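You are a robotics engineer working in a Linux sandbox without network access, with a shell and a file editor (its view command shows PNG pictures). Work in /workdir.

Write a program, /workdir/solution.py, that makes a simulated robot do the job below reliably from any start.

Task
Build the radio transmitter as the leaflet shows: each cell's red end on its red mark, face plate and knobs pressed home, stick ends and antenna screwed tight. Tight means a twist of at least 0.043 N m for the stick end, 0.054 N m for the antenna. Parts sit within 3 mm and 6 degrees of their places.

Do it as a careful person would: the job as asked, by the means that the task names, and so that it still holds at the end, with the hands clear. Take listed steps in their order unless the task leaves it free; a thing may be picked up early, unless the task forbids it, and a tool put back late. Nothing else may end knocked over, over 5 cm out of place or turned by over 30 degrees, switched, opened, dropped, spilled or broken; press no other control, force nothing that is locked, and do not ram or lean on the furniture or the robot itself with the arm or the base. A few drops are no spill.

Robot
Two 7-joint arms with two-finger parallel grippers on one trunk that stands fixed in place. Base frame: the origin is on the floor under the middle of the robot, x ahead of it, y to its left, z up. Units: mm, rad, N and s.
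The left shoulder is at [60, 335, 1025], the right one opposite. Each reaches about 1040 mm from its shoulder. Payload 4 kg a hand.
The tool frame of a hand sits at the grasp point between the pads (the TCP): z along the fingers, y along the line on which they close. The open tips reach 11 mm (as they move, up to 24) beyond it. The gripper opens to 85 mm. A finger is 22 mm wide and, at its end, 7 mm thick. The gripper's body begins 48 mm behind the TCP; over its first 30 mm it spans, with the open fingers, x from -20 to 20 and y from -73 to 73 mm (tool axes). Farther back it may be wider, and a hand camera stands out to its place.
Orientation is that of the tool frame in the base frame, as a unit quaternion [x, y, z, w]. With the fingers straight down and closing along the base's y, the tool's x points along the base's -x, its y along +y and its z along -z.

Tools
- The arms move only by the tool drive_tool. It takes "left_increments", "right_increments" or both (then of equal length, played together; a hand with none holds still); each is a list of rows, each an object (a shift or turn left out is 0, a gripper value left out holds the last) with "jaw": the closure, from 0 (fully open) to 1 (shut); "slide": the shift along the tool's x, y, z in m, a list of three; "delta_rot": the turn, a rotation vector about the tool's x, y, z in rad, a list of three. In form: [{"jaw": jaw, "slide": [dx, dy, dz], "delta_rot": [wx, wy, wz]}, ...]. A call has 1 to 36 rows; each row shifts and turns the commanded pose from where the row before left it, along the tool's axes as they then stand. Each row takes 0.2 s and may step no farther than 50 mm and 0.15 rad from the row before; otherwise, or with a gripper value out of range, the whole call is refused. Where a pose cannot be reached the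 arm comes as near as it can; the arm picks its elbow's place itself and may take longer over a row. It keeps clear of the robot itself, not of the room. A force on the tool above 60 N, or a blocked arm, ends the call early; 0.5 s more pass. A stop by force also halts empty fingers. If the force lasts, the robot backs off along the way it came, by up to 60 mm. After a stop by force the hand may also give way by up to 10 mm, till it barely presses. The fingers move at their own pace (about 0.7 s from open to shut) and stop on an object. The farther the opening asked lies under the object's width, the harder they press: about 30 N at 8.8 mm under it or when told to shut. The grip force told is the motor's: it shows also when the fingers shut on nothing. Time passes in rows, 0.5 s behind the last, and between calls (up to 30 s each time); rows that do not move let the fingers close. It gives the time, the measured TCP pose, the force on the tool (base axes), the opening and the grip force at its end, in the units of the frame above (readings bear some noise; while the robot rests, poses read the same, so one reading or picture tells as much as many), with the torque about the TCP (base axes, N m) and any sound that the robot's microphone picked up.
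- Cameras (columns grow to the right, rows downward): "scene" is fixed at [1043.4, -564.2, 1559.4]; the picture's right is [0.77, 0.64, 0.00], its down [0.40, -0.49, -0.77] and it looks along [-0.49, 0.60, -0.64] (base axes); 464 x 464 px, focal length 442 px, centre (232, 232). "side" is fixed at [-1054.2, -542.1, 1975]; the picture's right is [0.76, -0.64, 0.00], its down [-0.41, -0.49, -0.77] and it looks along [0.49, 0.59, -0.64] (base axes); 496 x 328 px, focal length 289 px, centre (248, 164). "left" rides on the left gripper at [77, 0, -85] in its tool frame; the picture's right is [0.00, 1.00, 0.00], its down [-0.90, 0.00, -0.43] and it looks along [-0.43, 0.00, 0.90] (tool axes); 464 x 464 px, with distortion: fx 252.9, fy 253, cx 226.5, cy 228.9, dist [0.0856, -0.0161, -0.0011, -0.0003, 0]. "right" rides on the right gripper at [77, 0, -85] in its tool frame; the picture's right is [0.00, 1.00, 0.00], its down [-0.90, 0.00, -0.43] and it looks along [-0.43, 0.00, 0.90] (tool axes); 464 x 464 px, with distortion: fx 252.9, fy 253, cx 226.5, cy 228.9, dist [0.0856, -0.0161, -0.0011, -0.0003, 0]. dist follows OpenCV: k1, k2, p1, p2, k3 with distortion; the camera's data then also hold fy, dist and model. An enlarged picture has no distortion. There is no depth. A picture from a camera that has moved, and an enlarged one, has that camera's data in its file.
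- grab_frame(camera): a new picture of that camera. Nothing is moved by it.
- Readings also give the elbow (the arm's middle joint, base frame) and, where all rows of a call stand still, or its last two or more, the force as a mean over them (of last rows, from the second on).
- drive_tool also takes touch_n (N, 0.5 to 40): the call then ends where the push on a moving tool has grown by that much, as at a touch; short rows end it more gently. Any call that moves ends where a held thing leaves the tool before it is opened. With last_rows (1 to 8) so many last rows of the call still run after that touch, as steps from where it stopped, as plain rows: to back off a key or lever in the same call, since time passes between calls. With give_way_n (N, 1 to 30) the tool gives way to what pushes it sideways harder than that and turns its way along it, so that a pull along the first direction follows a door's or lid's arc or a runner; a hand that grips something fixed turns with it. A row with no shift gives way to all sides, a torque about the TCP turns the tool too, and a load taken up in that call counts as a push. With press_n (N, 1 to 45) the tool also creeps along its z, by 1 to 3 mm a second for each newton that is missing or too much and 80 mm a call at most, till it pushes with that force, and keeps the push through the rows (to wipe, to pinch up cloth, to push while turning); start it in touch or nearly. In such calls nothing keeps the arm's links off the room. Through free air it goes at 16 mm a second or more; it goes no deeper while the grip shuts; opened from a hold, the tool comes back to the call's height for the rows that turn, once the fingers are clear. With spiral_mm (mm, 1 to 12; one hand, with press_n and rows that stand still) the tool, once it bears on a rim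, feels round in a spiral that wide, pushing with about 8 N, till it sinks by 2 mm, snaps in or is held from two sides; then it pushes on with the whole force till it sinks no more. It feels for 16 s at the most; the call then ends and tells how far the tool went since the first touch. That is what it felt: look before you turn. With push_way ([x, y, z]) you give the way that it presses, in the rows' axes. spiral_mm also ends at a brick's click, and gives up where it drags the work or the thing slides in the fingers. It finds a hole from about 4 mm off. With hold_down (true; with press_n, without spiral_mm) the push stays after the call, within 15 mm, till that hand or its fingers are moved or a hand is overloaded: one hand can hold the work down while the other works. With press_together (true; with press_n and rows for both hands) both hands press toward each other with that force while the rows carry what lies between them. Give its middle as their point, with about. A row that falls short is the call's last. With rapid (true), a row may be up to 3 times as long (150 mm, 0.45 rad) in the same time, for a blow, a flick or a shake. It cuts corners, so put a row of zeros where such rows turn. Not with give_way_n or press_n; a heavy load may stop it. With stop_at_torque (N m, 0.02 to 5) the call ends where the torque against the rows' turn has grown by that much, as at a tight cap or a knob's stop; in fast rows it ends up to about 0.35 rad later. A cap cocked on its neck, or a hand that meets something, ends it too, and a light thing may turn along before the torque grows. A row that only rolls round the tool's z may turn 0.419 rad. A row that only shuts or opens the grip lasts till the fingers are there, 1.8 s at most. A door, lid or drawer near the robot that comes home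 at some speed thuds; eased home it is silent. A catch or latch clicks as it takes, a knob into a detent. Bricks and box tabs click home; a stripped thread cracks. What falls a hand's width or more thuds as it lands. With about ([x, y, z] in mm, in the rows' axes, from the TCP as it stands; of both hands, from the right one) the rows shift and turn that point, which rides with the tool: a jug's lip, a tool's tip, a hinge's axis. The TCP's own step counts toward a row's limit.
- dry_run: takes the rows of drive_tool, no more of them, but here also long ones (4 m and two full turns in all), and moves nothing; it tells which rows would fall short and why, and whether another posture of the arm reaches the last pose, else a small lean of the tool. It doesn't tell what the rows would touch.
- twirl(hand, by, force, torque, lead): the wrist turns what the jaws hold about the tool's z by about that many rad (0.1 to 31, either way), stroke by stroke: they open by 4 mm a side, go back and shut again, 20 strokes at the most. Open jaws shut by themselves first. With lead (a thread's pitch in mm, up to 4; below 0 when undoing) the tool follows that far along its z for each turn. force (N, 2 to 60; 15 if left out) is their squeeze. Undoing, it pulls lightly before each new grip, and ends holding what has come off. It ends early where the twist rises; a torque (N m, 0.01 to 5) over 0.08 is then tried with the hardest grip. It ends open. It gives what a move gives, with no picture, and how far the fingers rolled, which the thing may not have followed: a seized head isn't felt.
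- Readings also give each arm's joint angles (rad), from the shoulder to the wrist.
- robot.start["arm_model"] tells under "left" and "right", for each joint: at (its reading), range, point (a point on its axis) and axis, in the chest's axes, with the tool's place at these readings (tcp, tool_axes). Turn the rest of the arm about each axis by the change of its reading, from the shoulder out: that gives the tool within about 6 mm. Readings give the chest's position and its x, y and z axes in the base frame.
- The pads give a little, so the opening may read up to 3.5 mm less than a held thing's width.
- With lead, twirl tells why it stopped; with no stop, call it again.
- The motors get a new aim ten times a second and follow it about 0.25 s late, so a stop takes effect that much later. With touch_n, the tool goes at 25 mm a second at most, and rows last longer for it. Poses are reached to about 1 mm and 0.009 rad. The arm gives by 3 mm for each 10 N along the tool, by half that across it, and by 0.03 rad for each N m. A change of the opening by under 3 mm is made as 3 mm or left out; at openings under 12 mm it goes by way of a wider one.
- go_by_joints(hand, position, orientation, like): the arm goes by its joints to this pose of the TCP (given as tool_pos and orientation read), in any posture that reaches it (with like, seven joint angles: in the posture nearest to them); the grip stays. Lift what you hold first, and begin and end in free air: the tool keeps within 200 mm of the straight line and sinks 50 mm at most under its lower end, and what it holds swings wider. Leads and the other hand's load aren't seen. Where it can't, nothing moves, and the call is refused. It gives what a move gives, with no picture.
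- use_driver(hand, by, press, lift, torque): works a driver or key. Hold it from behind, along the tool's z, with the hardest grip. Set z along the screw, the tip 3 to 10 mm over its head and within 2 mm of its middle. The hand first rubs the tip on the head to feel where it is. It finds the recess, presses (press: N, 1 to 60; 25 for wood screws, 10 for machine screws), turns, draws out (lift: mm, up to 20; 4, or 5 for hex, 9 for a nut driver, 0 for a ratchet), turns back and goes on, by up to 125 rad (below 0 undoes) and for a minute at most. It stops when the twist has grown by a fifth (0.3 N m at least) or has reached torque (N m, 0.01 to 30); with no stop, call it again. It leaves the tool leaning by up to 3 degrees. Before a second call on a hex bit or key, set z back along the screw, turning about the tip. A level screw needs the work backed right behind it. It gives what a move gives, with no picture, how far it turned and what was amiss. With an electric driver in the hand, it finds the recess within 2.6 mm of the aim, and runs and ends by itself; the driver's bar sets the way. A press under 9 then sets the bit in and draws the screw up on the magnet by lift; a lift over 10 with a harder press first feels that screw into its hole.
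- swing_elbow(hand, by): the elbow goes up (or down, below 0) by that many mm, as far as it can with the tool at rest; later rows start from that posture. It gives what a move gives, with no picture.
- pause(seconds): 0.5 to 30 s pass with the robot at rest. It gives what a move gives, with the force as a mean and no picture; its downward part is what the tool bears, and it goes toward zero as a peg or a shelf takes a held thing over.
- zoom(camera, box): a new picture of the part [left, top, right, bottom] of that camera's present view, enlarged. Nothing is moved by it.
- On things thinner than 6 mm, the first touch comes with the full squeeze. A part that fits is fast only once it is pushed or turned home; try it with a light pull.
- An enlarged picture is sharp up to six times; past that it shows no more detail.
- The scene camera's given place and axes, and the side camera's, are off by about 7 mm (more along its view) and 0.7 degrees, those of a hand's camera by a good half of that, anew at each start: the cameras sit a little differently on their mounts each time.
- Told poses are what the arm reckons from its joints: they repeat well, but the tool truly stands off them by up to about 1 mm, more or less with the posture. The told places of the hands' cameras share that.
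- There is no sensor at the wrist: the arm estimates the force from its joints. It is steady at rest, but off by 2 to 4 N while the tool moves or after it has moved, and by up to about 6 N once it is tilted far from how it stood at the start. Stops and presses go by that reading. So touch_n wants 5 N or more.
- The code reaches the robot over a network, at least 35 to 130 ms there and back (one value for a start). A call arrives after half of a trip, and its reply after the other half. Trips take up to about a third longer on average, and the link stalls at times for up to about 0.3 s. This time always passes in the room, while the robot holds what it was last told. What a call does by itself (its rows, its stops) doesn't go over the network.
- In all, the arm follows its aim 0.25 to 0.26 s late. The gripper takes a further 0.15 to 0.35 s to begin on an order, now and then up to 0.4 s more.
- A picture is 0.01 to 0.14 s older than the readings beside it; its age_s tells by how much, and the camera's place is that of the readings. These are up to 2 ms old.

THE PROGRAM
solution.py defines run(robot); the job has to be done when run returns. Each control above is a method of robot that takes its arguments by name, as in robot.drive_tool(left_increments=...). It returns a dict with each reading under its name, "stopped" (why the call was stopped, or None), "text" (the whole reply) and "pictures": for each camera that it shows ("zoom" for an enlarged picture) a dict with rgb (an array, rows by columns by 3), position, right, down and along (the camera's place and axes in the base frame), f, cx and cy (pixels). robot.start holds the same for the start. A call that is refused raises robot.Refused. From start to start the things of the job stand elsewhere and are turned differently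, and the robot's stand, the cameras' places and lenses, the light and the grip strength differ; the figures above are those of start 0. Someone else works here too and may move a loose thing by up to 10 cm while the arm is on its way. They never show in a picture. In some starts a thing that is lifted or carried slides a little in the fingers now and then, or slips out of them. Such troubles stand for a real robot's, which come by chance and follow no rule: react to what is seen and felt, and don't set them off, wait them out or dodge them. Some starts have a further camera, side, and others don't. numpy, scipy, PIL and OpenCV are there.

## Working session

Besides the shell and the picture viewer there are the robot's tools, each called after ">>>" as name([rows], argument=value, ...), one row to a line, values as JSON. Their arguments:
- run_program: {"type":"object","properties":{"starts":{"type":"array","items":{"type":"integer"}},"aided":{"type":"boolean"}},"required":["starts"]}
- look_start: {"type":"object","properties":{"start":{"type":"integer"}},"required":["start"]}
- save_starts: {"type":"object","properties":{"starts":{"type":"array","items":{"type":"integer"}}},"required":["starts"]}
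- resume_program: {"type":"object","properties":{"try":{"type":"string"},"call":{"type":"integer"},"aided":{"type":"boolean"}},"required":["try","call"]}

Start 0 reads:
time: 0.0
left_tool_pos: [433.9, 152.5, 1101.0]
left_orientation: [0.0, 1.0, 0.0, 0.0]
left_ft_force: [0.0, 0.0, 0.0]
left_moment: [0.0, 0.0, 0.0]
left_width: 85.1
left_grasp_force: 0.1
left_joint angles: [0.021, 0.291, -0.585, 1.388, 0.159, 1.51, 2.546]
left_elbow: [178.2, 334.0, 1429.1]
right_tool_pos: [439.3, -319.4, 1056.8]
right_orientation: [0.0, 1.0, 0.0, 0.001]
right_ft_force: [0.0, 0.0, 0.0]
right_moment: [0.0, 0.0, 0.0]
right_width: 85.1
right_grasp_force: 0.1
right_joint angles: [-0.895, 0.642, -1.595, 1.602, 0.642, 1.559, 2.428]
right_elbow: [204.9, -530.2, 1365.9]
chest position: [-0.1, 0.1, 1024.9]
chest axes: [[1.0, 0.0, 0.0], [0.0, 1.0, 0.0], [0.0, 0.0, 1.0]]
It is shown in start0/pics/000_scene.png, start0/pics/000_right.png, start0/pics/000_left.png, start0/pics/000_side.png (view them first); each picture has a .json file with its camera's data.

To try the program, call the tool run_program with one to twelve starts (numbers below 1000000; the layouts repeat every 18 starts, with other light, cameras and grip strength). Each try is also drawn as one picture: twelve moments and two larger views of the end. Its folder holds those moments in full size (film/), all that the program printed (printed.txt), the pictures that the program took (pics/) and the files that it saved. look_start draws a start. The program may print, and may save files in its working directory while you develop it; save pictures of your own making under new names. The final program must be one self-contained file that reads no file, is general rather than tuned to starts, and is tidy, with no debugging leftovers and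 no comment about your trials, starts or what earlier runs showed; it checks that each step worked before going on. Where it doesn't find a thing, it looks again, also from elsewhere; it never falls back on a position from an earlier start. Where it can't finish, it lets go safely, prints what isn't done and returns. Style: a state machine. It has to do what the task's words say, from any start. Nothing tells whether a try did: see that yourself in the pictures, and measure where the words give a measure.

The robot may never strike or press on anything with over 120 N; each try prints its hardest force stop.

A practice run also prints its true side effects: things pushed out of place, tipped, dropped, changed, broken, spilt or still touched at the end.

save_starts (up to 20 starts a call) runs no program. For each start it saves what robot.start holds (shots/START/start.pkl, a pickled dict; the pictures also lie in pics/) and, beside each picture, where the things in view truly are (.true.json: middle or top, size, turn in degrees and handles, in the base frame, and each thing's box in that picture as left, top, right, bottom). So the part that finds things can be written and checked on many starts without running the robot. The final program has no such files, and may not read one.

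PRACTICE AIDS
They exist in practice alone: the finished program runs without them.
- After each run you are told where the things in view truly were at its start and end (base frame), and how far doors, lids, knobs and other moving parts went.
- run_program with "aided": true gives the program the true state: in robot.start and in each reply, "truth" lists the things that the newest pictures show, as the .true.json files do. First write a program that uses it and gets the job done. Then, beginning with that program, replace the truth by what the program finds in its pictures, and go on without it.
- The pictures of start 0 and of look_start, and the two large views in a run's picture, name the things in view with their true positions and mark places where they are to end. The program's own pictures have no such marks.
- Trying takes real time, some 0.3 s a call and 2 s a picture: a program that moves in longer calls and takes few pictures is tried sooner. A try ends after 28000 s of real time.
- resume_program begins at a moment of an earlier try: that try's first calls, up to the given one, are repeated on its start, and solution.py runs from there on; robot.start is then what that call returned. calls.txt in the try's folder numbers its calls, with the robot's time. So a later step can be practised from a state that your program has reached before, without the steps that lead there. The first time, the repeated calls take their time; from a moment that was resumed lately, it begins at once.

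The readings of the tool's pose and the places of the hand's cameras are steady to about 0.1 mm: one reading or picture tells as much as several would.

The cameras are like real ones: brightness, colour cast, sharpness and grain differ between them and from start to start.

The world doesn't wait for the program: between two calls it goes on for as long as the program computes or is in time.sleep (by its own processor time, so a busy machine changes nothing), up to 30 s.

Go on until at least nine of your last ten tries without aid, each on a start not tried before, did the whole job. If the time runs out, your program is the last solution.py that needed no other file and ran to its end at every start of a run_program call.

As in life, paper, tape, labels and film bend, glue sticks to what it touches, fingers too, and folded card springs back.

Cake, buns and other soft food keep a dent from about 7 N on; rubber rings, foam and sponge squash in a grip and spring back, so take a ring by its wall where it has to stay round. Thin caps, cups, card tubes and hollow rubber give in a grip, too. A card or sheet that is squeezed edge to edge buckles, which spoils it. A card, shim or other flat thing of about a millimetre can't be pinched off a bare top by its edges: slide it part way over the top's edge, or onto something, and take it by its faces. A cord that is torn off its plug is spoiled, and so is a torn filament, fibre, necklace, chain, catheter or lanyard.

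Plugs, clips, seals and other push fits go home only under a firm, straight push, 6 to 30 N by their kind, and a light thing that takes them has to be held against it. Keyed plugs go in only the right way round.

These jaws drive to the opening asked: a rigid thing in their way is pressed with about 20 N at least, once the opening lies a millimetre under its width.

```bash
cd /workdir; ls -laR . | head -100; cat start0/pics/*.json
```

```text
.:
total 16
drwxr-xr-x  4 agent agent 4096 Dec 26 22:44 .
drwxr-xr-x 22 root  root  4096 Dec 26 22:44 ..
drwxr-xr-x  2 agent agent 4096 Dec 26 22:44 pics
drwxr-xr-x  3 agent agent 4096 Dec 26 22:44 start0

./pics:
total 8
drwxr-xr-x 2 agent agent 4096 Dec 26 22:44 .
drwxr-xr-x 4 agent agent 4096 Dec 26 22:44 ..

./start0:
total 12
drwxr-xr-x 3 agent agent 4096 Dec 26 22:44 .
drwxr-xr-x 4 agent agent 4096 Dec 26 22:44 ..
drwxr-xr-x 2 agent agent 4096 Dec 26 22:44 pics

./start0/pics:
total 1168
drwxr-xr-x 2 agent agent   4096 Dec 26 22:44 .
drwxr-xr-x 3 agent agent   4096 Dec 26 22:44 ..
-rw-r--r-- 1 agent agent    273 Jan  1  1970 000_left.json
-rw-r--r-- 1 agent agent 306056 Jan  1  1970 000_left.png
-rw-r--r-- 1 agent agent    275 Jan  1  1970 000_right.json
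-rw-r--r-- 1 agent agent 264679 Jan  1  1970 000_right.png
-rw-r--r-- 1 agent agent    197 Jan  1  1970 000_scene.json
-rw-r--r-- 1 agent agent 366046 Jan  1  1970 000_scene.png
-rw-r--r-- 1 agent agent    199 Jan  1  1970 000_side.json
-rw-r--r-- 1 agent agent 225793 Jan  1  1970 000_side.png
{"position": [357.1, 153.1, 1184.6], "right": [-0.0007, 1.0, -0.0012], "down": [0.903, 0.0012, 0.4296], "along": [0.4296, -0.0007, -0.903], "f": 252.9, "cx": 226.5, "cy": 228.9, "fy": 253.0, "dist": [0.0856, -0.0161, -0.0011, -0.0003, 0], "model": "radial", "age_s": 0.033}{"position": [362.2, -320.0, 1141.7], "right": [-0.0008, 1.0, -0.0001], "down": [0.9021, 0.0008, 0.4316], "along": [0.4316, 0.0003, -0.9021], "f": 252.9, "cx": 226.5, "cy": 228.9, "fy": 253.0, "dist": [0.0856, -0.0161, -0.0011, -0.0003, 0], "model": "radial", "age_s": 0.042}{"position": [1043.4, -564.2, 1559.4], "right": [0.7724, 0.6352, 0.0], "down": [0.4044, -0.4918, -0.7711], "along": [-0.4898, 0.5956, -0.6367], "f": 441.9, "cx": 232.0, "cy": 232.0, "age_s": 0.019}{"position": [-1054.2, -542.1, 1975.0], "right": [0.7646, -0.6445, 0.0], "down": [-0.4146, -0.4918, -0.7657], "along": [0.4935, 0.5854, -0.6432], "f": 288.7, "cx": 248.0, "cy": 164.0, "age_s": 0.018}
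```

View /workdir/start0/pics/000_scene.png

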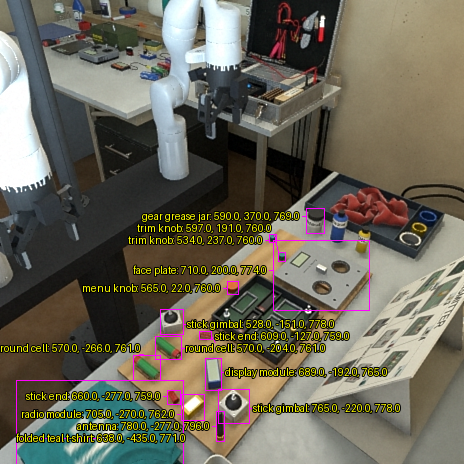

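View /workdir/start0/pics/000_right.png

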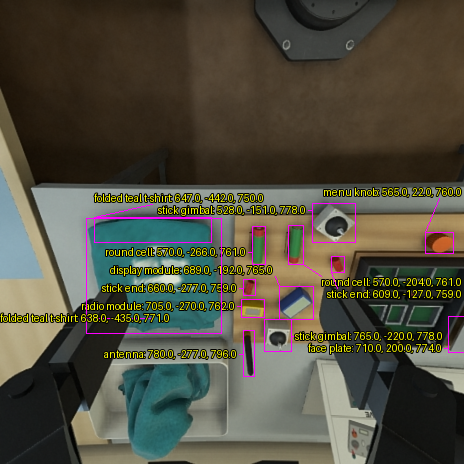

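View /workdir/start0/pics/000_left.png

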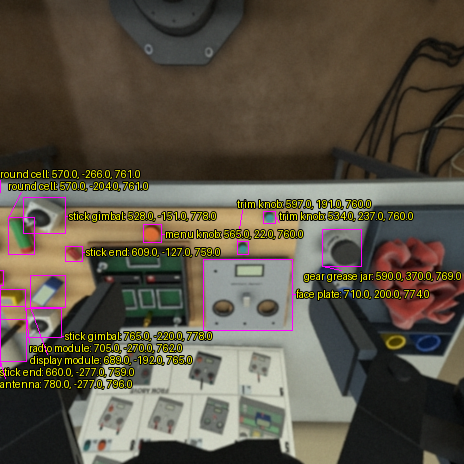

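View /workdir/start0/pics/000_side.png

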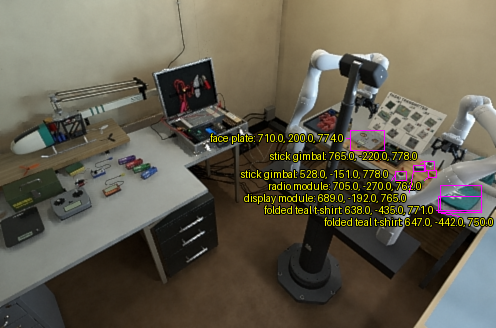

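>>> save_starts(starts=[0,1,2,3,4,5,6,7,8,9,10,11,12,13,14,15,16,17])

```text
shots/0: start.pkl, pics/000_scene.true.json, pics/000_right.true.json, pics/000_left.true.json, pics/000_side.true.json
shots/1: start.pkl, pics/000_scene.true.json, pics/000_right.true.json, pics/000_left.true.json, pics/000_side.true.json
shots/2: start.pkl, pics/000_scene.true.json, pics/000_right.true.json, pics/000_left.true.json, pics/000_side.true.json
shots/3: start.pkl, pics/000_scene.true.json, pics/000_right.true.json, pics/000_left.true.json, pics/000_side.true.json
shots/4: start.pkl, pics/000_scene.true.json, pics/000_right.true.json, pics/000_left.true.json, pics/000_side.true.json
shots/5: start.pkl, pics/000_scene.true.json, pics/000_right.true.json, pics/000_left.true.json, pics/000_side.true.json
shots/6: start.pkl, pics/000_scene.true.json, pics/000_right.true.json, pics/000_left.true.json, pics/000_side.true.json
shots/7: start.pkl, pics/000_scene.true.json, pics/000_right.true.json, pics/000_left.true.json, pics/000_side.true.json
shots/8: start.pkl, pics/000_scene.true.json, pics/000_right.true.json, pics/000_left.true.json, pics/000_side.true.json
shots/9: start.pkl, pics/000_scene.true.json, pics/000_right.true.json, pics/000_left.true.json, pics/000_side.true.json
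shots/10: start.pkl, pics/000_scene.true.json, pics/000_right.true.json, pics/000_left.true.json, pics/000_side.true.json
shots/11: start.pkl, pics/000_scene.true.json, pics/000_right.true.json, pics/000_left.true.json, pics/000_side.true.json
shots/12: start.pkl, pics/000_scene.true.json, pics/000_right.true.json, pics/000_left.true.json, pics/000_side.true.json
shots/13: start.pkl, pics/000_scene.true.json, pics/000_right.true.json, pics/000_left.true.json, pics/000_side.true.json
shots/14: start.pkl, pics/000_scene.true.json, pics/000_right.true.json, pics/000_left.true.json, pics/000_side.true.json
shots/15: start.pkl, pics/000_scene.true.json, pics/000_right.true.json, pics/000_left.true.json, pics/000_side.true.json
shots/16: start.pkl, pics/000_scene.true.json, pics/000_right.true.json, pics/000_left.true.json, pics/000_side.true.json
shots/17: start.pkl, pics/000_scene.true.json, pics/000_right.true.json, pics/000_left.true.json, pics/000_side.true.json
```

```bash
cd /workdir; nproc; free -g; python3 -c "import numpy, scipy, cv2, PIL, sys; print(sys.version, numpy.__version__, scipy.__version__, cv2.__version__, PIL.__version__)"; pip list 2>/dev/null | head -80
```

```text
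2
               total        used        free      shared  buff/cache   available
Mem:               3           0           3           0           0           3
Swap:              0           0           0
3.13.15 (main, Aug  5 2026, 12:25:43) [GCC 15.3.0] 2.3.5 1.16.1 4.12.0 12.3.0
```

```bash
cd /workdir; ls -la shots/0 shots/0/pics; cat shots/0/pics/000_scene.true.json; echo; python3 -c "
import pickle
s=pickle.load(open('shots/0/start.pkl','rb'))
for k,v in s.items():
    if k=='pictures':
        for c,p in v.items(): print(c,{kk:(vv if kk!='rgb' else vv.shape) for kk,vv in p.items()})
    else: print(k,':',v)
"
```

```text
shots/0:
total 2388
drwxr-xr-x  3 agent agent    4096 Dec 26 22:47 .
drwxr-xr-x 20 agent agent    4096 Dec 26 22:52 ..
drwxr-xr-x  2 agent agent    4096 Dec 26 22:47 pics
-rw-r--r--  1 agent agent 2430961 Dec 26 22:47 start.pkl

shots/0/pics:
total 1156
drwxr-xr-x 2 agent agent   4096 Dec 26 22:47 .
drwxr-xr-x 3 agent agent   4096 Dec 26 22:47 ..
-rw-r--r-- 1 agent agent    273 Jan  1  1970 000_left.json
-rw-r--r-- 1 agent agent 294710 Jan  1  1970 000_left.png
-rw-r--r-- 1 agent agent   2695 Jan  1  1970 000_left.true.json
-rw-r--r-- 1 agent agent    275 Jan  1  1970 000_right.json
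-rw-r--r-- 1 agent agent 256497 Jan  1  1970 000_right.png
-rw-r--r-- 1 agent agent   2682 Jan  1  1970 000_right.true.json
-rw-r--r-- 1 agent agent    197 Jan  1  1970 000_scene.json
-rw-r--r-- 1 agent agent 358837 Jan  1  1970 000_scene.png
-rw-r--r-- 1 agent agent   2741 Jan  1  1970 000_scene.true.json
-rw-r--r-- 1 agent agent    199 Jan  1  1970 000_side.json
-rw-r--r-- 1 agent agent 225627 Jan  1  1970 000_side.png
-rw-r--r-- 1 agent agent   2510 Jan  1  1970 000_side.true.json
{"time_s": 0.0, "things": [{"name": "stick gimbal", "centre": [528.0, -151.0, 778.0], "size": [42.0, 42.0, 53.0], "yaw": 56.0, "tilt": 0, "foot_top_z": [752.0, 805.0], "box": [160, 309, 183, 334]}, {"name": "stick gimbal", "centre": [765.0, -220.0, 778.0], "size": [42.0, 42.0, 53.0], "yaw": -94.0, "tilt": 0, "foot_top_z": [752.0, 805.0], "box": [218, 389, 249, 423]}, {"name": "radio module", "centre": [705.0, -270.0, 762.0], "size": [22.0, 40.0, 21.0], "yaw": -6.0, "tilt": 0, "foot_top_z": [752.0, 773.0], "box": [181, 394, 204, 420]}, {"name": "display module", "centre": [689.0, -192.0, 765.0], "size": [54.0, 26.0, 26.0], "yaw": -43.0, "tilt": 0, "foot_top_z": [752.0, 778.0], "box": [205, 358, 221, 390]}, {"name": "round cell", "centre": [570.0, -204.0, 761.0], "size": [65.0, 18.0, 18.0], "yaw": 0.0, "tilt": 10, "foot_top_z": [750.0, 771.0], "box": [155, 336, 181, 359]}, {"name": "round cell", "centre": [570.0, -266.0, 761.0], "size": [65.0, 18.0, 18.0], "yaw": -180.0, "tilt": 10, "foot_top_z": [750.0, 771.0], "box": [133, 355, 160, 380]}, {"name": "stick end", "centre": [609.0, -127.0, 759.0], "size": [15.0, 15.0, 25.0], "yaw": 28.0, "tilt": 86, "foot_top_z": [751.0, 767.0], "box": [199, 331, 211, 339]}, {"name": "stick end", "centre": [660.0, -277.0, 759.0], "size": [15.0, 15.0, 25.0], "yaw":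 163.0, "tilt": 86, "foot_top_z": [751.0, 767.0], "box": [167, 390, 180, 404]}, {"name": "trim knob", "centre": [534.0, 237.0, 760.0], "size": [16.0, 16.0, 17.0], "yaw": 114.0, "tilt": 0, "foot_top_z": [752.0, 769.0], "box": [269, 234, 276, 242]}, {"name": "trim knob", "centre": [597.0, 191.0, 760.0], "size": [16.0, 16.0, 17.0], "yaw": 18.0, "tilt": 0, "foot_top_z": [752.0, 769.0], "box": [278, 252, 285, 261]}, {"name": "face plate", "centre": [710.0, 200.0, 774.0], "size": [170.0, 180.0, 21.0], "yaw": -90.0, "tilt": 0, "foot_top_z": [764.0, 785.0], "box": [273, 240, 369, 310]}, {"name": "menu knob", "centre": [565.0, 22.0, 760.0], "size": [27.0, 27.0, 16.0], "yaw": 162.0, "tilt": 0, "foot_top_z": [752.0, 768.0], "box": [227, 281, 238, 294]}, {"name": "antenna", "centre": [780.0, -277.0, 796.0], "size": [14.0, 14.0, 88.0], "yaw": -90.0, "tilt": 0, "foot_top_z": [752.0, 840.0], "box": [216, 411, 224, 441]}, {"name": "folded teal t-shirt", "centre": [638.0, -435.0, 771.0], "size": [215.0, 244.0, 21.0], "yaw": -89.0, "tilt": 0, "foot_top_z": [761.0, 781.0], "box": [16, 380, 183, 464]}, {"name": "folded teal t-shirt", "centre": [647.0, -442.0, 750.0], "size": [215.0, 244.0, 21.0], "yaw": -91.0, "tilt": 0, "foot_top_z": [738.0, 762.0]}, {"name": "gear grease jar", "centre": [590.0, 370.0, 769.0], "size": [46.0, 46.0, 59.0], "yaw": -90.0, "tilt": 0, "foot_top_z": [740.0, 799.0], "box": [306, 208, 324, 233]}]}
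stopped : None
text : time: 0.0
left_tool_pos: [433.9, 152.5, 1101.0]
left_orientation: [0.0, 1.0, 0.0, 0.0]
left_ft_force: [0.0, 0.0, 0.0]
left_moment: [0.0, 0.0, 0.0]
left_width: 85.1
left_grasp_force: 0.1
left_joint angles: [0.021, 0.291, -0.585, 1.388, 0.159, 1.51, 2.546]
left_elbow: [178.2, 334.0, 1429.1]
right_tool_pos: [439.3, -319.4, 1056.8]
right_orientation: [0.0, 1.0, 0.0, 0.001]
right_ft_force: [0.0, 0.0, 0.0]
right_moment: [0.0, 0.0, 0.0]
right_width: 85.1
right_grasp_force: 0.1
right_joint angles: [-0.895, 0.642, -1.595, 1.602, 0.642, 1.559, 2.428]
right_elbow: [204.9, -530.2, 1365.9]
chest position: [-0.1, 0.1, 1024.9]
chest axes: [[1.0, 0.0, 0.0], [0.0, 1.0, 0.0], [0.0, 0.0, 1.0]]
time : 0.0
left_tool_pos : [433.9, 152.5, 1101.0]
left_orientation : [0.0, 1.0, 0.0, 0.0]
left_ft_force : [0.0, 0.0, 0.0]
left_moment : [0.0, 0.0, 0.0]
left_width : 85.1
left_grasp_force : 0.1
left_joint angles : [0.021, 0.291, -0.585, 1.388, 0.159, 1.51, 2.546]
left_elbow : [178.2, 334.0, 1429.1]
right_tool_pos : [439.3, -319.4, 1056.8]
right_orientation : [0.0, 1.0, 0.0, 0.001]
right_ft_force : [0.0, 0.0, 0.0]
right_moment : [0.0, 0.0, 0.0]
right_width : 85.1
right_grasp_force : 0.1
right_joint angles : [-0.895, 0.642, -1.595, 1.602, 0.642, 1.559, 2.428]
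right_elbow : [204.9, -530.2, 1365.9]
chest position : [-0.1, 0.1, 1024.9]
chest axes : [[1.0, 0.0, 0.0], [0.0, 1.0, 0.0], [0.0, 0.0, 1.0]]
scene {'position': array([1043.4, -564.2, 1559.4]), 'right': array([0.7724, 0.6352, 0.    ]), 'down': array([ 0.4044, -0.4918, -0.7711]), 'along': array([-0.4898,  0.5956, -0.6367]), 'f': 441.9, 'cx': 232.0, 'cy': 232.0, 'age_s': 0.019, 'rgb': (464, 464, 3)}
right {'position': array([ 362.2, -320. , 1141.7]), 'right': array([-8.e-04,  1.e+00, -1.e-04]), 'down': array([9.021e-01, 8.000e-04, 4.316e-01]), 'along': array([ 4.316e-01,  3.000e-04, -9.021e-01]), 'f': 252.9, 'cx': 226.5, 'cy': 228.9, 'fy': 253.0, 'dist': array([ 0.0856, -0.0161, -0.0011, -0.0003,  0.    ]), 'model': 'radial', 'age_s': 0.042, 'rgb': (464, 464, 3)}
left {'position': array([ 357.1,  153.1, 1184.6]), 'right': array([-7.0e-04,  1.0e+00, -1.2e-03]), 'down': array([0.903 , 0.0012, 0.4296]), 'along': array([ 4.296e-01, -7.000e-04, -9.030e-01]), 'f': 252.9, 'cx': 226.5, 'cy': 228.9, 'fy': 253.0, 'dist': array([ 0.0856, -0.0161, -0.0011, -0.0003,  0.    ]), 'model': 'radial', 'age_s': 0.033, 'rgb': (464, 464, 3)}
side {'position': array([-1054.2,  -542.1,  1975. ]), 'right': array([ 0.7646, -0.6445,  0.    ]), 'down': array([-0.4146, -0.4918, -0.7657]), 'along': array([ 0.4935,  0.5854, -0.6432]), 'f': 288.7, 'cx': 248.0, 'cy': 164.0, 'age_s': 0.018, 'rgb': (328, 496, 3)}
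arm_model : {'left': {'at': [0.02025, 0.29199, -0.58503, 1.38754, 0.15917, 1.50954, 2.54574], 'range': [[-3.05433, 3.05433], [-2.19911, 2.19911], [-3.05433, 3.05433], [0.03491, 2.53073], [-3.05433, 3.05433], [-2.04204, 2.04204], [-3.05433, 3.05433]], 'point': [[60.0, 330.0, -128.4], [60.1, 335.4, 0.0], [120.8, 340.5, 201.5], [177.9, 334.0, 404.0], [346.6, 212.1, 392.2], [434.1, 152.7, 385.7], [433.9, 152.4, 218.2]], 'axis': [[0.0, 0.0, -1.0], [0.0202, 0.9998, 0.0], [0.2879, -0.0058, 0.9577], [0.5456, 0.8228, -0.159], [0.8264, -0.5598, -0.0614], [0.5608, 0.8279, -0.0008], [-0.0007, -0.0005, -1.0]], 'slides': [False, False, False, False, False, False, False], 'tcp': [433.8, 152.4, 76.2], 'tool_axes': [[-1.0, -0.0004, 0.0007], [-0.0004, 1.0, -0.0005], [-0.0007, -0.0005, -1.0]]}, 'right': {'at': [-0.895, 0.64176, -1.5961, 1.60239, 0.64176, 1.5591, 2.4274], 'range': [[-3.05433, 3.05433], [-2.19911, 2.19911], [-3.05433, 3.05433], [0.03491, 2.53073], [-3.05433, 3.05433], [-2.04204, 2.04204], [-3.05433, 3.05433]], 'point': [[60.0, -330.0, -128.4], [55.8, -333.4, 0.0], [129.6, -435.6, 168.5], [205.1, -530.0, 340.9], [359.1, -389.5, 342.6], [439.0, -319.9, 341.5], [439.1, -319.7, 174.0]], 'axis': [[0.0, 0.0, 1.0], [0.7802, 0.6255, 0.0], [-0.3744, 0.467, -0.8011], [-0.5206, 0.609, 0.5984], [-0.7552, -0.6555, 0.0102], [-0.6555, 0.7552, -0.0003], [-0.0013, -0.0007, 1.0]], 'slides': [False, False, False, False, False, False, False], 'tcp': [439.3, -319.5, 32.0], 'tool_axes': [[-1.0, -0.0006, -0.0013], [-0.0006, 1.0, 0.0007], [0.0013, 0.0007, -1.0]]}}
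```

```bash
cd /workdir; mkdir -p v; python3 -c "
import cv2, numpy as np
for name,cam in (('a','scene'),):
  for k in range(2):
    ims=[cv2.imread(f'shots/{s}/pics/000_{cam}.png') for s in range(k*9,k*9+9)]
    cv2.imwrite(f'v/{cam}{k}.png',np.vstack([np.hstack(ims[i*3:i*3+3]) for i in range(3)]))
"
python3 -c "
import json,pickle
for s in range(18):
    st=pickle.load(open(f'shots/{s}/start.pkl','rb'))
    print('==',s,st['left_tool_pos'],st['right_tool_pos'],st['chest position'],list(st['pictures']), st['pictures']['left']['f'],st['pictures']['left']['rgb'].shape)
    seen={}
    for c in ('scene','left','right','side'):
        for t in json.load(open(f'shots/{s}/pics/000_{c}.true.json'))['things']:
            seen[(t['name'],tuple(t['centre']))]=t
    for k in sorted(seen):
        t=seen[k]
        print('  ',t['name'],t['centre'],t['size'],t['yaw'],t['tilt'],t['foot_top_z'])
" > v/all.txt; head -90 v/all.txt; grep == v/all.txt
```

```text
== 0 [433.9, 152.5, 1101.0] [439.3, -319.4, 1056.8] [-0.1, 0.1, 1024.9] ['scene', 'right', 'left', 'side'] 252.9 (464, 464, 3)
   antenna [780.0, -277.0, 796.0] [14.0, 14.0, 88.0] -90.0 0 [752.0, 840.0]
   display module [689.0, -192.0, 765.0] [54.0, 26.0, 26.0] -43.0 0 [752.0, 778.0]
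   face plate [710.0, 200.0, 774.0] [170.0, 180.0, 21.0] -90.0 0 [764.0, 785.0]
   folded teal t-shirt [638.0, -435.0, 771.0] [215.0, 244.0, 21.0] -89.0 0 [761.0, 781.0]
   folded teal t-shirt [647.0, -442.0, 750.0] [215.0, 244.0, 21.0] -91.0 0 [738.0, 762.0]
   gear grease jar [590.0, 370.0, 769.0] [46.0, 46.0, 59.0] -90.0 0 [740.0, 799.0]
   menu knob [565.0, 22.0, 760.0] [27.0, 27.0, 16.0] 162.0 0 [752.0, 768.0]
   radio module [705.0, -270.0, 762.0] [22.0, 40.0, 21.0] -6.0 0 [752.0, 773.0]
   round cell [570.0, -266.0, 761.0] [65.0, 18.0, 18.0] -180.0 10 [750.0, 771.0]
   round cell [570.0, -204.0, 761.0] [65.0, 18.0, 18.0] 0.0 10 [750.0, 771.0]
   stick end [609.0, -127.0, 759.0] [15.0, 15.0, 25.0] 28.0 86 [751.0, 767.0]
   stick end [660.0, -277.0, 759.0] [15.0, 15.0, 25.0] 163.0 86 [751.0, 767.0]
   stick gimbal [528.0, -151.0, 778.0] [42.0, 42.0, 53.0] 56.0 0 [752.0, 805.0]
   stick gimbal [765.0, -220.0, 778.0] [42.0, 42.0, 53.0] -94.0 0 [752.0, 805.0]
   trim knob [534.0, 237.0, 760.0] [16.0, 16.0, 17.0] 114.0 0 [752.0, 769.0]
   trim knob [597.0, 191.0, 760.0] [16.0, 16.0, 17.0] 18.0 0 [752.0, 769.0]
== 1 [430.8, 160.4, 1067.6] [478.6, -257.3, 1017.2] [0.0, -0.0, 1024.9] ['scene', 'right', 'left', 'side'] 252.9 (464, 464, 3)
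   antenna [780.0, -227.0, 796.0] [14.0, 14.0, 88.0] -90.0 0 [752.0, 840.0]
   display module [699.0, -144.0, 765.0] [54.0, 26.0, 26.0] -8.0 0 [752.0, 778.0]
   face plate [710.0, 250.0, 774.0] [170.0, 180.0, 21.0] -90.0 0 [764.0, 785.0]
   folded teal t-shirt [638.0, -385.0, 771.0] [215.0, 244.0, 21.0] -89.0 0 [761.0, 781.0]
   folded teal t-shirt [647.0, -392.0, 750.0] [215.0, 244.0, 21.0] -91.0 0 [738.0, 762.0]
   menu knob [533.0, 108.0, 760.0] [27.0, 27.0, 16.0] -136.0 0 [752.0, 768.0]
   radio module [726.0, -208.0, 762.0] [22.0, 40.0, 21.0] -30.0 0 [752.0, 773.0]
   round cell [570.0, -216.0, 761.0] [65.0, 18.0, 18.0] -180.0 10 [750.0, 771.0]
   round cell [570.0, -154.0, 761.0] [65.0, 18.0, 18.0] 0.0 10 [750.0, 771.0]
   stick end [533.0, -118.0, 759.0] [15.0, 15.0, 25.0] 107.0 86 [751.0, 767.0]
   stick end [565.0, 0.0, 759.0] [15.0, 15.0, 25.0] 52.0 86 [751.0, 767.0]
   stick gimbal [736.0, -82.0, 778.0] [42.0, 42.0, 53.0] 32.0 0 [752.0, 805.0]
   stick gimbal [806.0, -167.0, 778.0] [42.0, 42.0, 53.0] -31.0 0 [752.0, 805.0]
   transmitter building board [665.0, 45.0, 752.0] [600.0, 290.0, 24.0] -90.0 0 [740.0, 764.0]
   trim knob [529.0, 323.0, 760.0] [16.0, 16.0, 17.0] -123.0 0 [752.0, 769.0]
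   trim knob [592.0, 187.0, 760.0] [16.0, 16.0, 17.0] -162.0 0 [752.0, 769.0]
== 2 [425.2, 175.0, 1067.4] [421.3, -185.5, 1074.3] [-0.0, 0.0, 1024.8] ['scene', 'right', 'left', 'side'] 252.9 (464, 464, 3)
   antenna [780.0, -227.0, 796.0] [14.0, 14.0, 88.0] -90.0 0 [752.0, 840.0]
   display module [700.0, -115.0, 765.0] [54.0, 26.0, 26.0] -93.0 0 [752.0, 778.0]
   face plate [710.0, 250.0, 774.0] [170.0, 180.0, 21.0] -90.0 0 [764.0, 785.0]
   gear grease jar [590.0, 420.0, 769.0] [46.0, 46.0, 59.0] -90.0 0 [740.0, 799.0]
   menu knob [521.0, -2.0, 760.0] [27.0, 27.0, 16.0] 96.0 0 [752.0, 768.0]
   radio module [632.0, -189.0, 762.0] [22.0, 40.0, 21.0] 174.0 0 [752.0, 773.0]
   round cell [570.0, -216.0, 761.0] [65.0, 18.0, 18.0] -180.0 10 [750.0, 771.0]
   round cell [570.0, -154.0, 761.0] [65.0, 18.0, 18.0] 0.0 10 [750.0, 771.0]
   stick end [564.0, -64.0, 759.0] [15.0, 15.0, 25.0] 66.0 85 [748.0, 770.0]
   stick end [801.0, -140.0, 759.0] [15.0, 15.0, 25.0] 26.0 87 [748.0, 770.0]
   stick gimbal [708.0, -202.0, 778.0] [42.0, 42.0, 53.0] 155.0 0 [752.0, 805.0]
   stick gimbal [830.0, -77.0, 774.0] [42.0, 42.0, 53.0] 131.0 16 [740.0, 807.0]
   transmitter building board [665.0, 45.0, 752.0] [600.0, 290.0, 24.0] -90.0 0 [740.0, 764.0]
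   transmitter case [685.0, 45.0, 775.0] [170.0, 180.0, 47.0] -90.0 0 [752.0, 799.0]
   trim knob [528.0, 197.0, 760.0] [16.0, 16.0, 17.0] 60.0 0 [752.0, 769.0]
   trim knob [537.0, 368.0, 748.0] [16.0, 16.0, 17.0] 0.0 90 [737.0, 759.0]
== 3 [435.5, 147.0, 1091.6] [414.0, -200.5, 1096.7] [0.1, -0.1, 1024.8] ['scene', 'right', 'left', 'side'] 252.9 (464, 464, 3)
   antenna [780.0, -227.0, 796.0] [14.0, 14.0, 88.0] -90.0 0 [752.0, 840.0]
   display module [700.0, -115.0, 765.0] [54.0, 26.0, 26.0] -93.0 0 [752.0, 778.0]
   face plate [710.0, 250.0, 774.0] [170.0, 180.0, 21.0] -90.0 0 [764.0, 785.0]
   folded teal t-shirt [638.0, -385.0, 771.0] [215.0, 244.0, 21.0] -89.0 0 [761.0, 781.0]
   menu knob [556.0, 32.0, 760.0] [27.0, 27.0, 16.0] 169.0 0 [752.0, 768.0]
   radio module [688.0, -192.0, 762.0] [22.0, 40.0, 21.0] 41.0 0 [752.0, 773.0]
   round cell [570.0, -216.0, 761.0] [65.0, 18.0, 18.0] -180.0 10 [750.0, 771.0]
   round cell [570.0, -154.0, 761.0] [65.0, 18.0, 18.0] 0.0 10 [750.0, 771.0]
   stick end [582.0, -85.0, 759.0] [15.0, 15.0, 25.0] -114.0 86 [751.0, 767.0]
   stick end [634.0, -241.0, 759.0] [15.0, 15.0, 25.0] -17.0 86 [751.0, 767.0]
   stick gimbal [792.0, -119.0, 778.0] [42.0, 42.0, 53.0] 35.0 0 [752.0, 805.0]
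   stick gimbal [835.0, 2.0, 773.0] [42.0, 42.0, 53.0] 49.0 14 [740.0, 806.0]
   transmitter building board [665.0, 45.0, 752.0] [600.0, 290.0, 24.0] -90.0 0 [740.0, 764.0]
   transmitter case [685.0, 45.0, 775.0] [170.0, 180.0, 47.0] -90.0 0 [752.0, 799.0]
   trim knob [565.0, 252.0, 760.0] [16.0, 16.0, 17.0] -90.0 0 [752.0, 769.0]
   trim knob [575.0, 340.0, 760.0] [16.0, 16.0, 17.0] -30.0 0 [752.0, 769.0]
== 4 [496.4, 219.8, 1040.8] [416.3, -194.0, 1100.4] [0.0, -0.0, 1024.9] ['scene', 'right', 'left', 'side'] 252.9 (464, 464, 3)
   antenna [780.0, -227.0, 796.0] [14.0, 14.0, 88.0] -90.0 0 [752.0, 840.0]
   canopy polish bottle [665.0, 420.0, 789.0] [38.0, 38.0, 99.0] -90.0 0 [740.0, 839.0]
   display module [658.0, -117.0, 765.0] [54.0, 26.0, 26.0] 79.0 0 [752.0, 778.0]
   face plate [710.0, 250.0, 774.0] [170.0, 180.0, 21.0] -90.0 0 [764.0, 785.0]
   gear grease jar [590.0, 420.0, 769.0] [46.0, 46.0, 59.0] -90.0 0 [740.0, 799.0]
   menu knob [545.0, 186.0, 760.0] [27.0, 27.0, 16.0] -54.0 0 [752.0, 768.0]
   radio module [652.0, -187.0, 762.0] [22.0, 40.0, 21.0] -106.0 0 [752.0, 773.0]
   round cell [570.0, -216.0, 761.0] [65.0, 18.0, 18.0] -180.0 10 [750.0, 771.0]
   round cell [570.0, -154.0, 761.0] [65.0, 18.0, 18.0] 0.0 10 [750.0, 771.0]
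   stick end [588.0, 204.0, 759.0] [15.0, 15.0, 25.0] 175.0 87 [748.0, 770.0]
   stick end [833.0, -159.0, 747.0] [15.0, 15.0, 25.0] -26.0 87 [736.0, 758.0]
   stick gimbal [574.0, -102.0, 778.0] [42.0, 42.0, 53.0] -99.0 0 [752.0, 805.0]
   stick gimbal [765.0, -170.0, 778.0] [42.0, 42.0, 53.0] -94.0 0 [752.0, 805.0]
   transmitter building board [665.0, 45.0, 752.0] [600.0, 290.0, 24.0] -90.0 0 [740.0, 764.0]
   trim knob [522.0, 332.0, 760.0] [16.0, 16.0, 17.0] 176.0 0 [752.0, 769.0]
   trim knob [523.0, 278.0, 760.0] [16.0, 16.0, 17.0] -127.0 0 [752.0, 769.0]
== 5 [494.7, 223.1, 1066.8] [493.6, -227.5, 1003.7] [0.0, 0.0, 1024.9] ['scene', 'right', 'left', 'side'] 252.9 (464, 464, 3)
   antenna [780.0, -227.0, 796.0] [14.0, 14.0, 88.0] -90.0 0 [752.0, 840.0]
   display module [699.0, -149.0, 765.0] [54.0, 26.0, 26.0] -99.0 0 [752.0, 778.0]
   face plate [710.0, 250.0, 774.0] [170.0, 180.0, 21.0] -90.0 0 [764.0, 785.0]
   folded teal t-shirt [638.0, -385.0, 771.0] [215.0, 244.0, 21.0] -89.0 0 [761.0, 781.0]
== 0 [433.9, 152.5, 1101.0] [439.3, -319.4, 1056.8] [-0.1, 0.1, 1024.9] ['scene', 'right', 'left', 'side'] 252.9 (464, 464, 3)
== 1 [430.8, 160.4, 1067.6] [478.6, -257.3, 1017.2] [0.0, -0.0, 1024.9] ['scene', 'right', 'left', 'side'] 252.9 (464, 464, 3)
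== 2 [425.2, 175.0, 1067.4] [421.3, -185.5, 1074.3] [-0.0, 0.0, 1024.8] ['scene', 'right', 'left', 'side'] 252.9 (464, 464, 3)
== 3 [435.5, 147.0, 1091.6] [414.0, -200.5, 1096.7] [0.1, -0.1, 1024.8] ['scene', 'right', 'left', 'side'] 252.9 (464, 464, 3)
== 4 [496.4, 219.8, 1040.8] [416.3, -194.0, 1100.4] [0.0, -0.0, 1024.9] ['scene', 'right', 'left', 'side'] 252.9 (464, 464, 3)
== 5 [494.7, 223.1, 1066.8] [493.6, -227.5, 1003.7] [0.0, 0.0, 1024.9] ['scene', 'right', 'left', 'side'] 252.9 (464, 464, 3)
== 6 [441.8, 126.9, 1094.0] [422.6, -179.9, 1095.1] [0.2, 0.2, 1024.8] ['scene', 'right', 'left', 'side'] 252.9 (464, 464, 3)
== 7 [512.0, 184.6, 1048.9] [439.9, -134.5, 1071.3] [0.0, 0.0, 1024.8] ['scene', 'right', 'left', 'side'] 252.9 (464, 464, 3)
== 8 [435.1, 148.1, 1096.2] [496.7, -221.1, 1013.9] [-0.0, -0.1, 1024.8] ['scene', 'right', 'left', 'side'] 252.9 (464, 464, 3)
== 9 [516.8, 167.8, 1028.6] [478.6, -257.8, 1017.9] [-0.1, 0.0, 1024.9] ['scene', 'right', 'left', 'side'] 252.9 (464, 464, 3)
== 10 [530.3, 119.7, 999.4] [489.2, -237.0, 1043.9] [0.0, -0.0, 1024.7] ['scene', 'right', 'left', 'side'] 252.9 (464, 464, 3)
== 11 [437.2, 141.7, 1062.4] [490.5, -235.1, 1058.1] [0.2, 0.1, 1024.7] ['scene', 'right', 'left', 'side'] 252.9 (464, 464, 3)
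== 12 [375.4, 21.2, 1041.0] [525.9, -374.0, 1003.3] [0.1, 0.1, 1025.0] ['scene', 'right', 'left', 'side'] 252.9 (464, 464, 3)
== 13 [427.1, 170.5, 1069.2] [526.0, -241.2, 1018.3] [-0.0, -0.1, 1024.8] ['scene', 'right', 'left', 'side'] 252.9 (464, 464, 3)
== 14 [506.3, 196.7, 1012.0] [422.5, -181.7, 1079.8] [0.2, -0.2, 1024.8] ['scene', 'right', 'left', 'side'] 252.9 (464, 464, 3)
== 15 [410.1, 207.7, 1093.9] [429.4, -164.5, 1071.9] [0.1, -0.1, 1024.8] ['scene', 'right', 'left', 'side'] 252.9 (464, 464, 3)
== 16 [509.0, 191.2, 1008.7] [519.6, -159.3, 1003.0] [0.0, -0.1, 1024.8] ['scene', 'right', 'left', 'side'] 252.9 (464, 464, 3)
== 17 [489.4, 235.5, 1062.3] [497.5, -219.7, 1025.5] [-0.1, -0.0, 1024.8] ['scene', 'right', 'left', 'side'] 252.9 (464, 464, 3)
```

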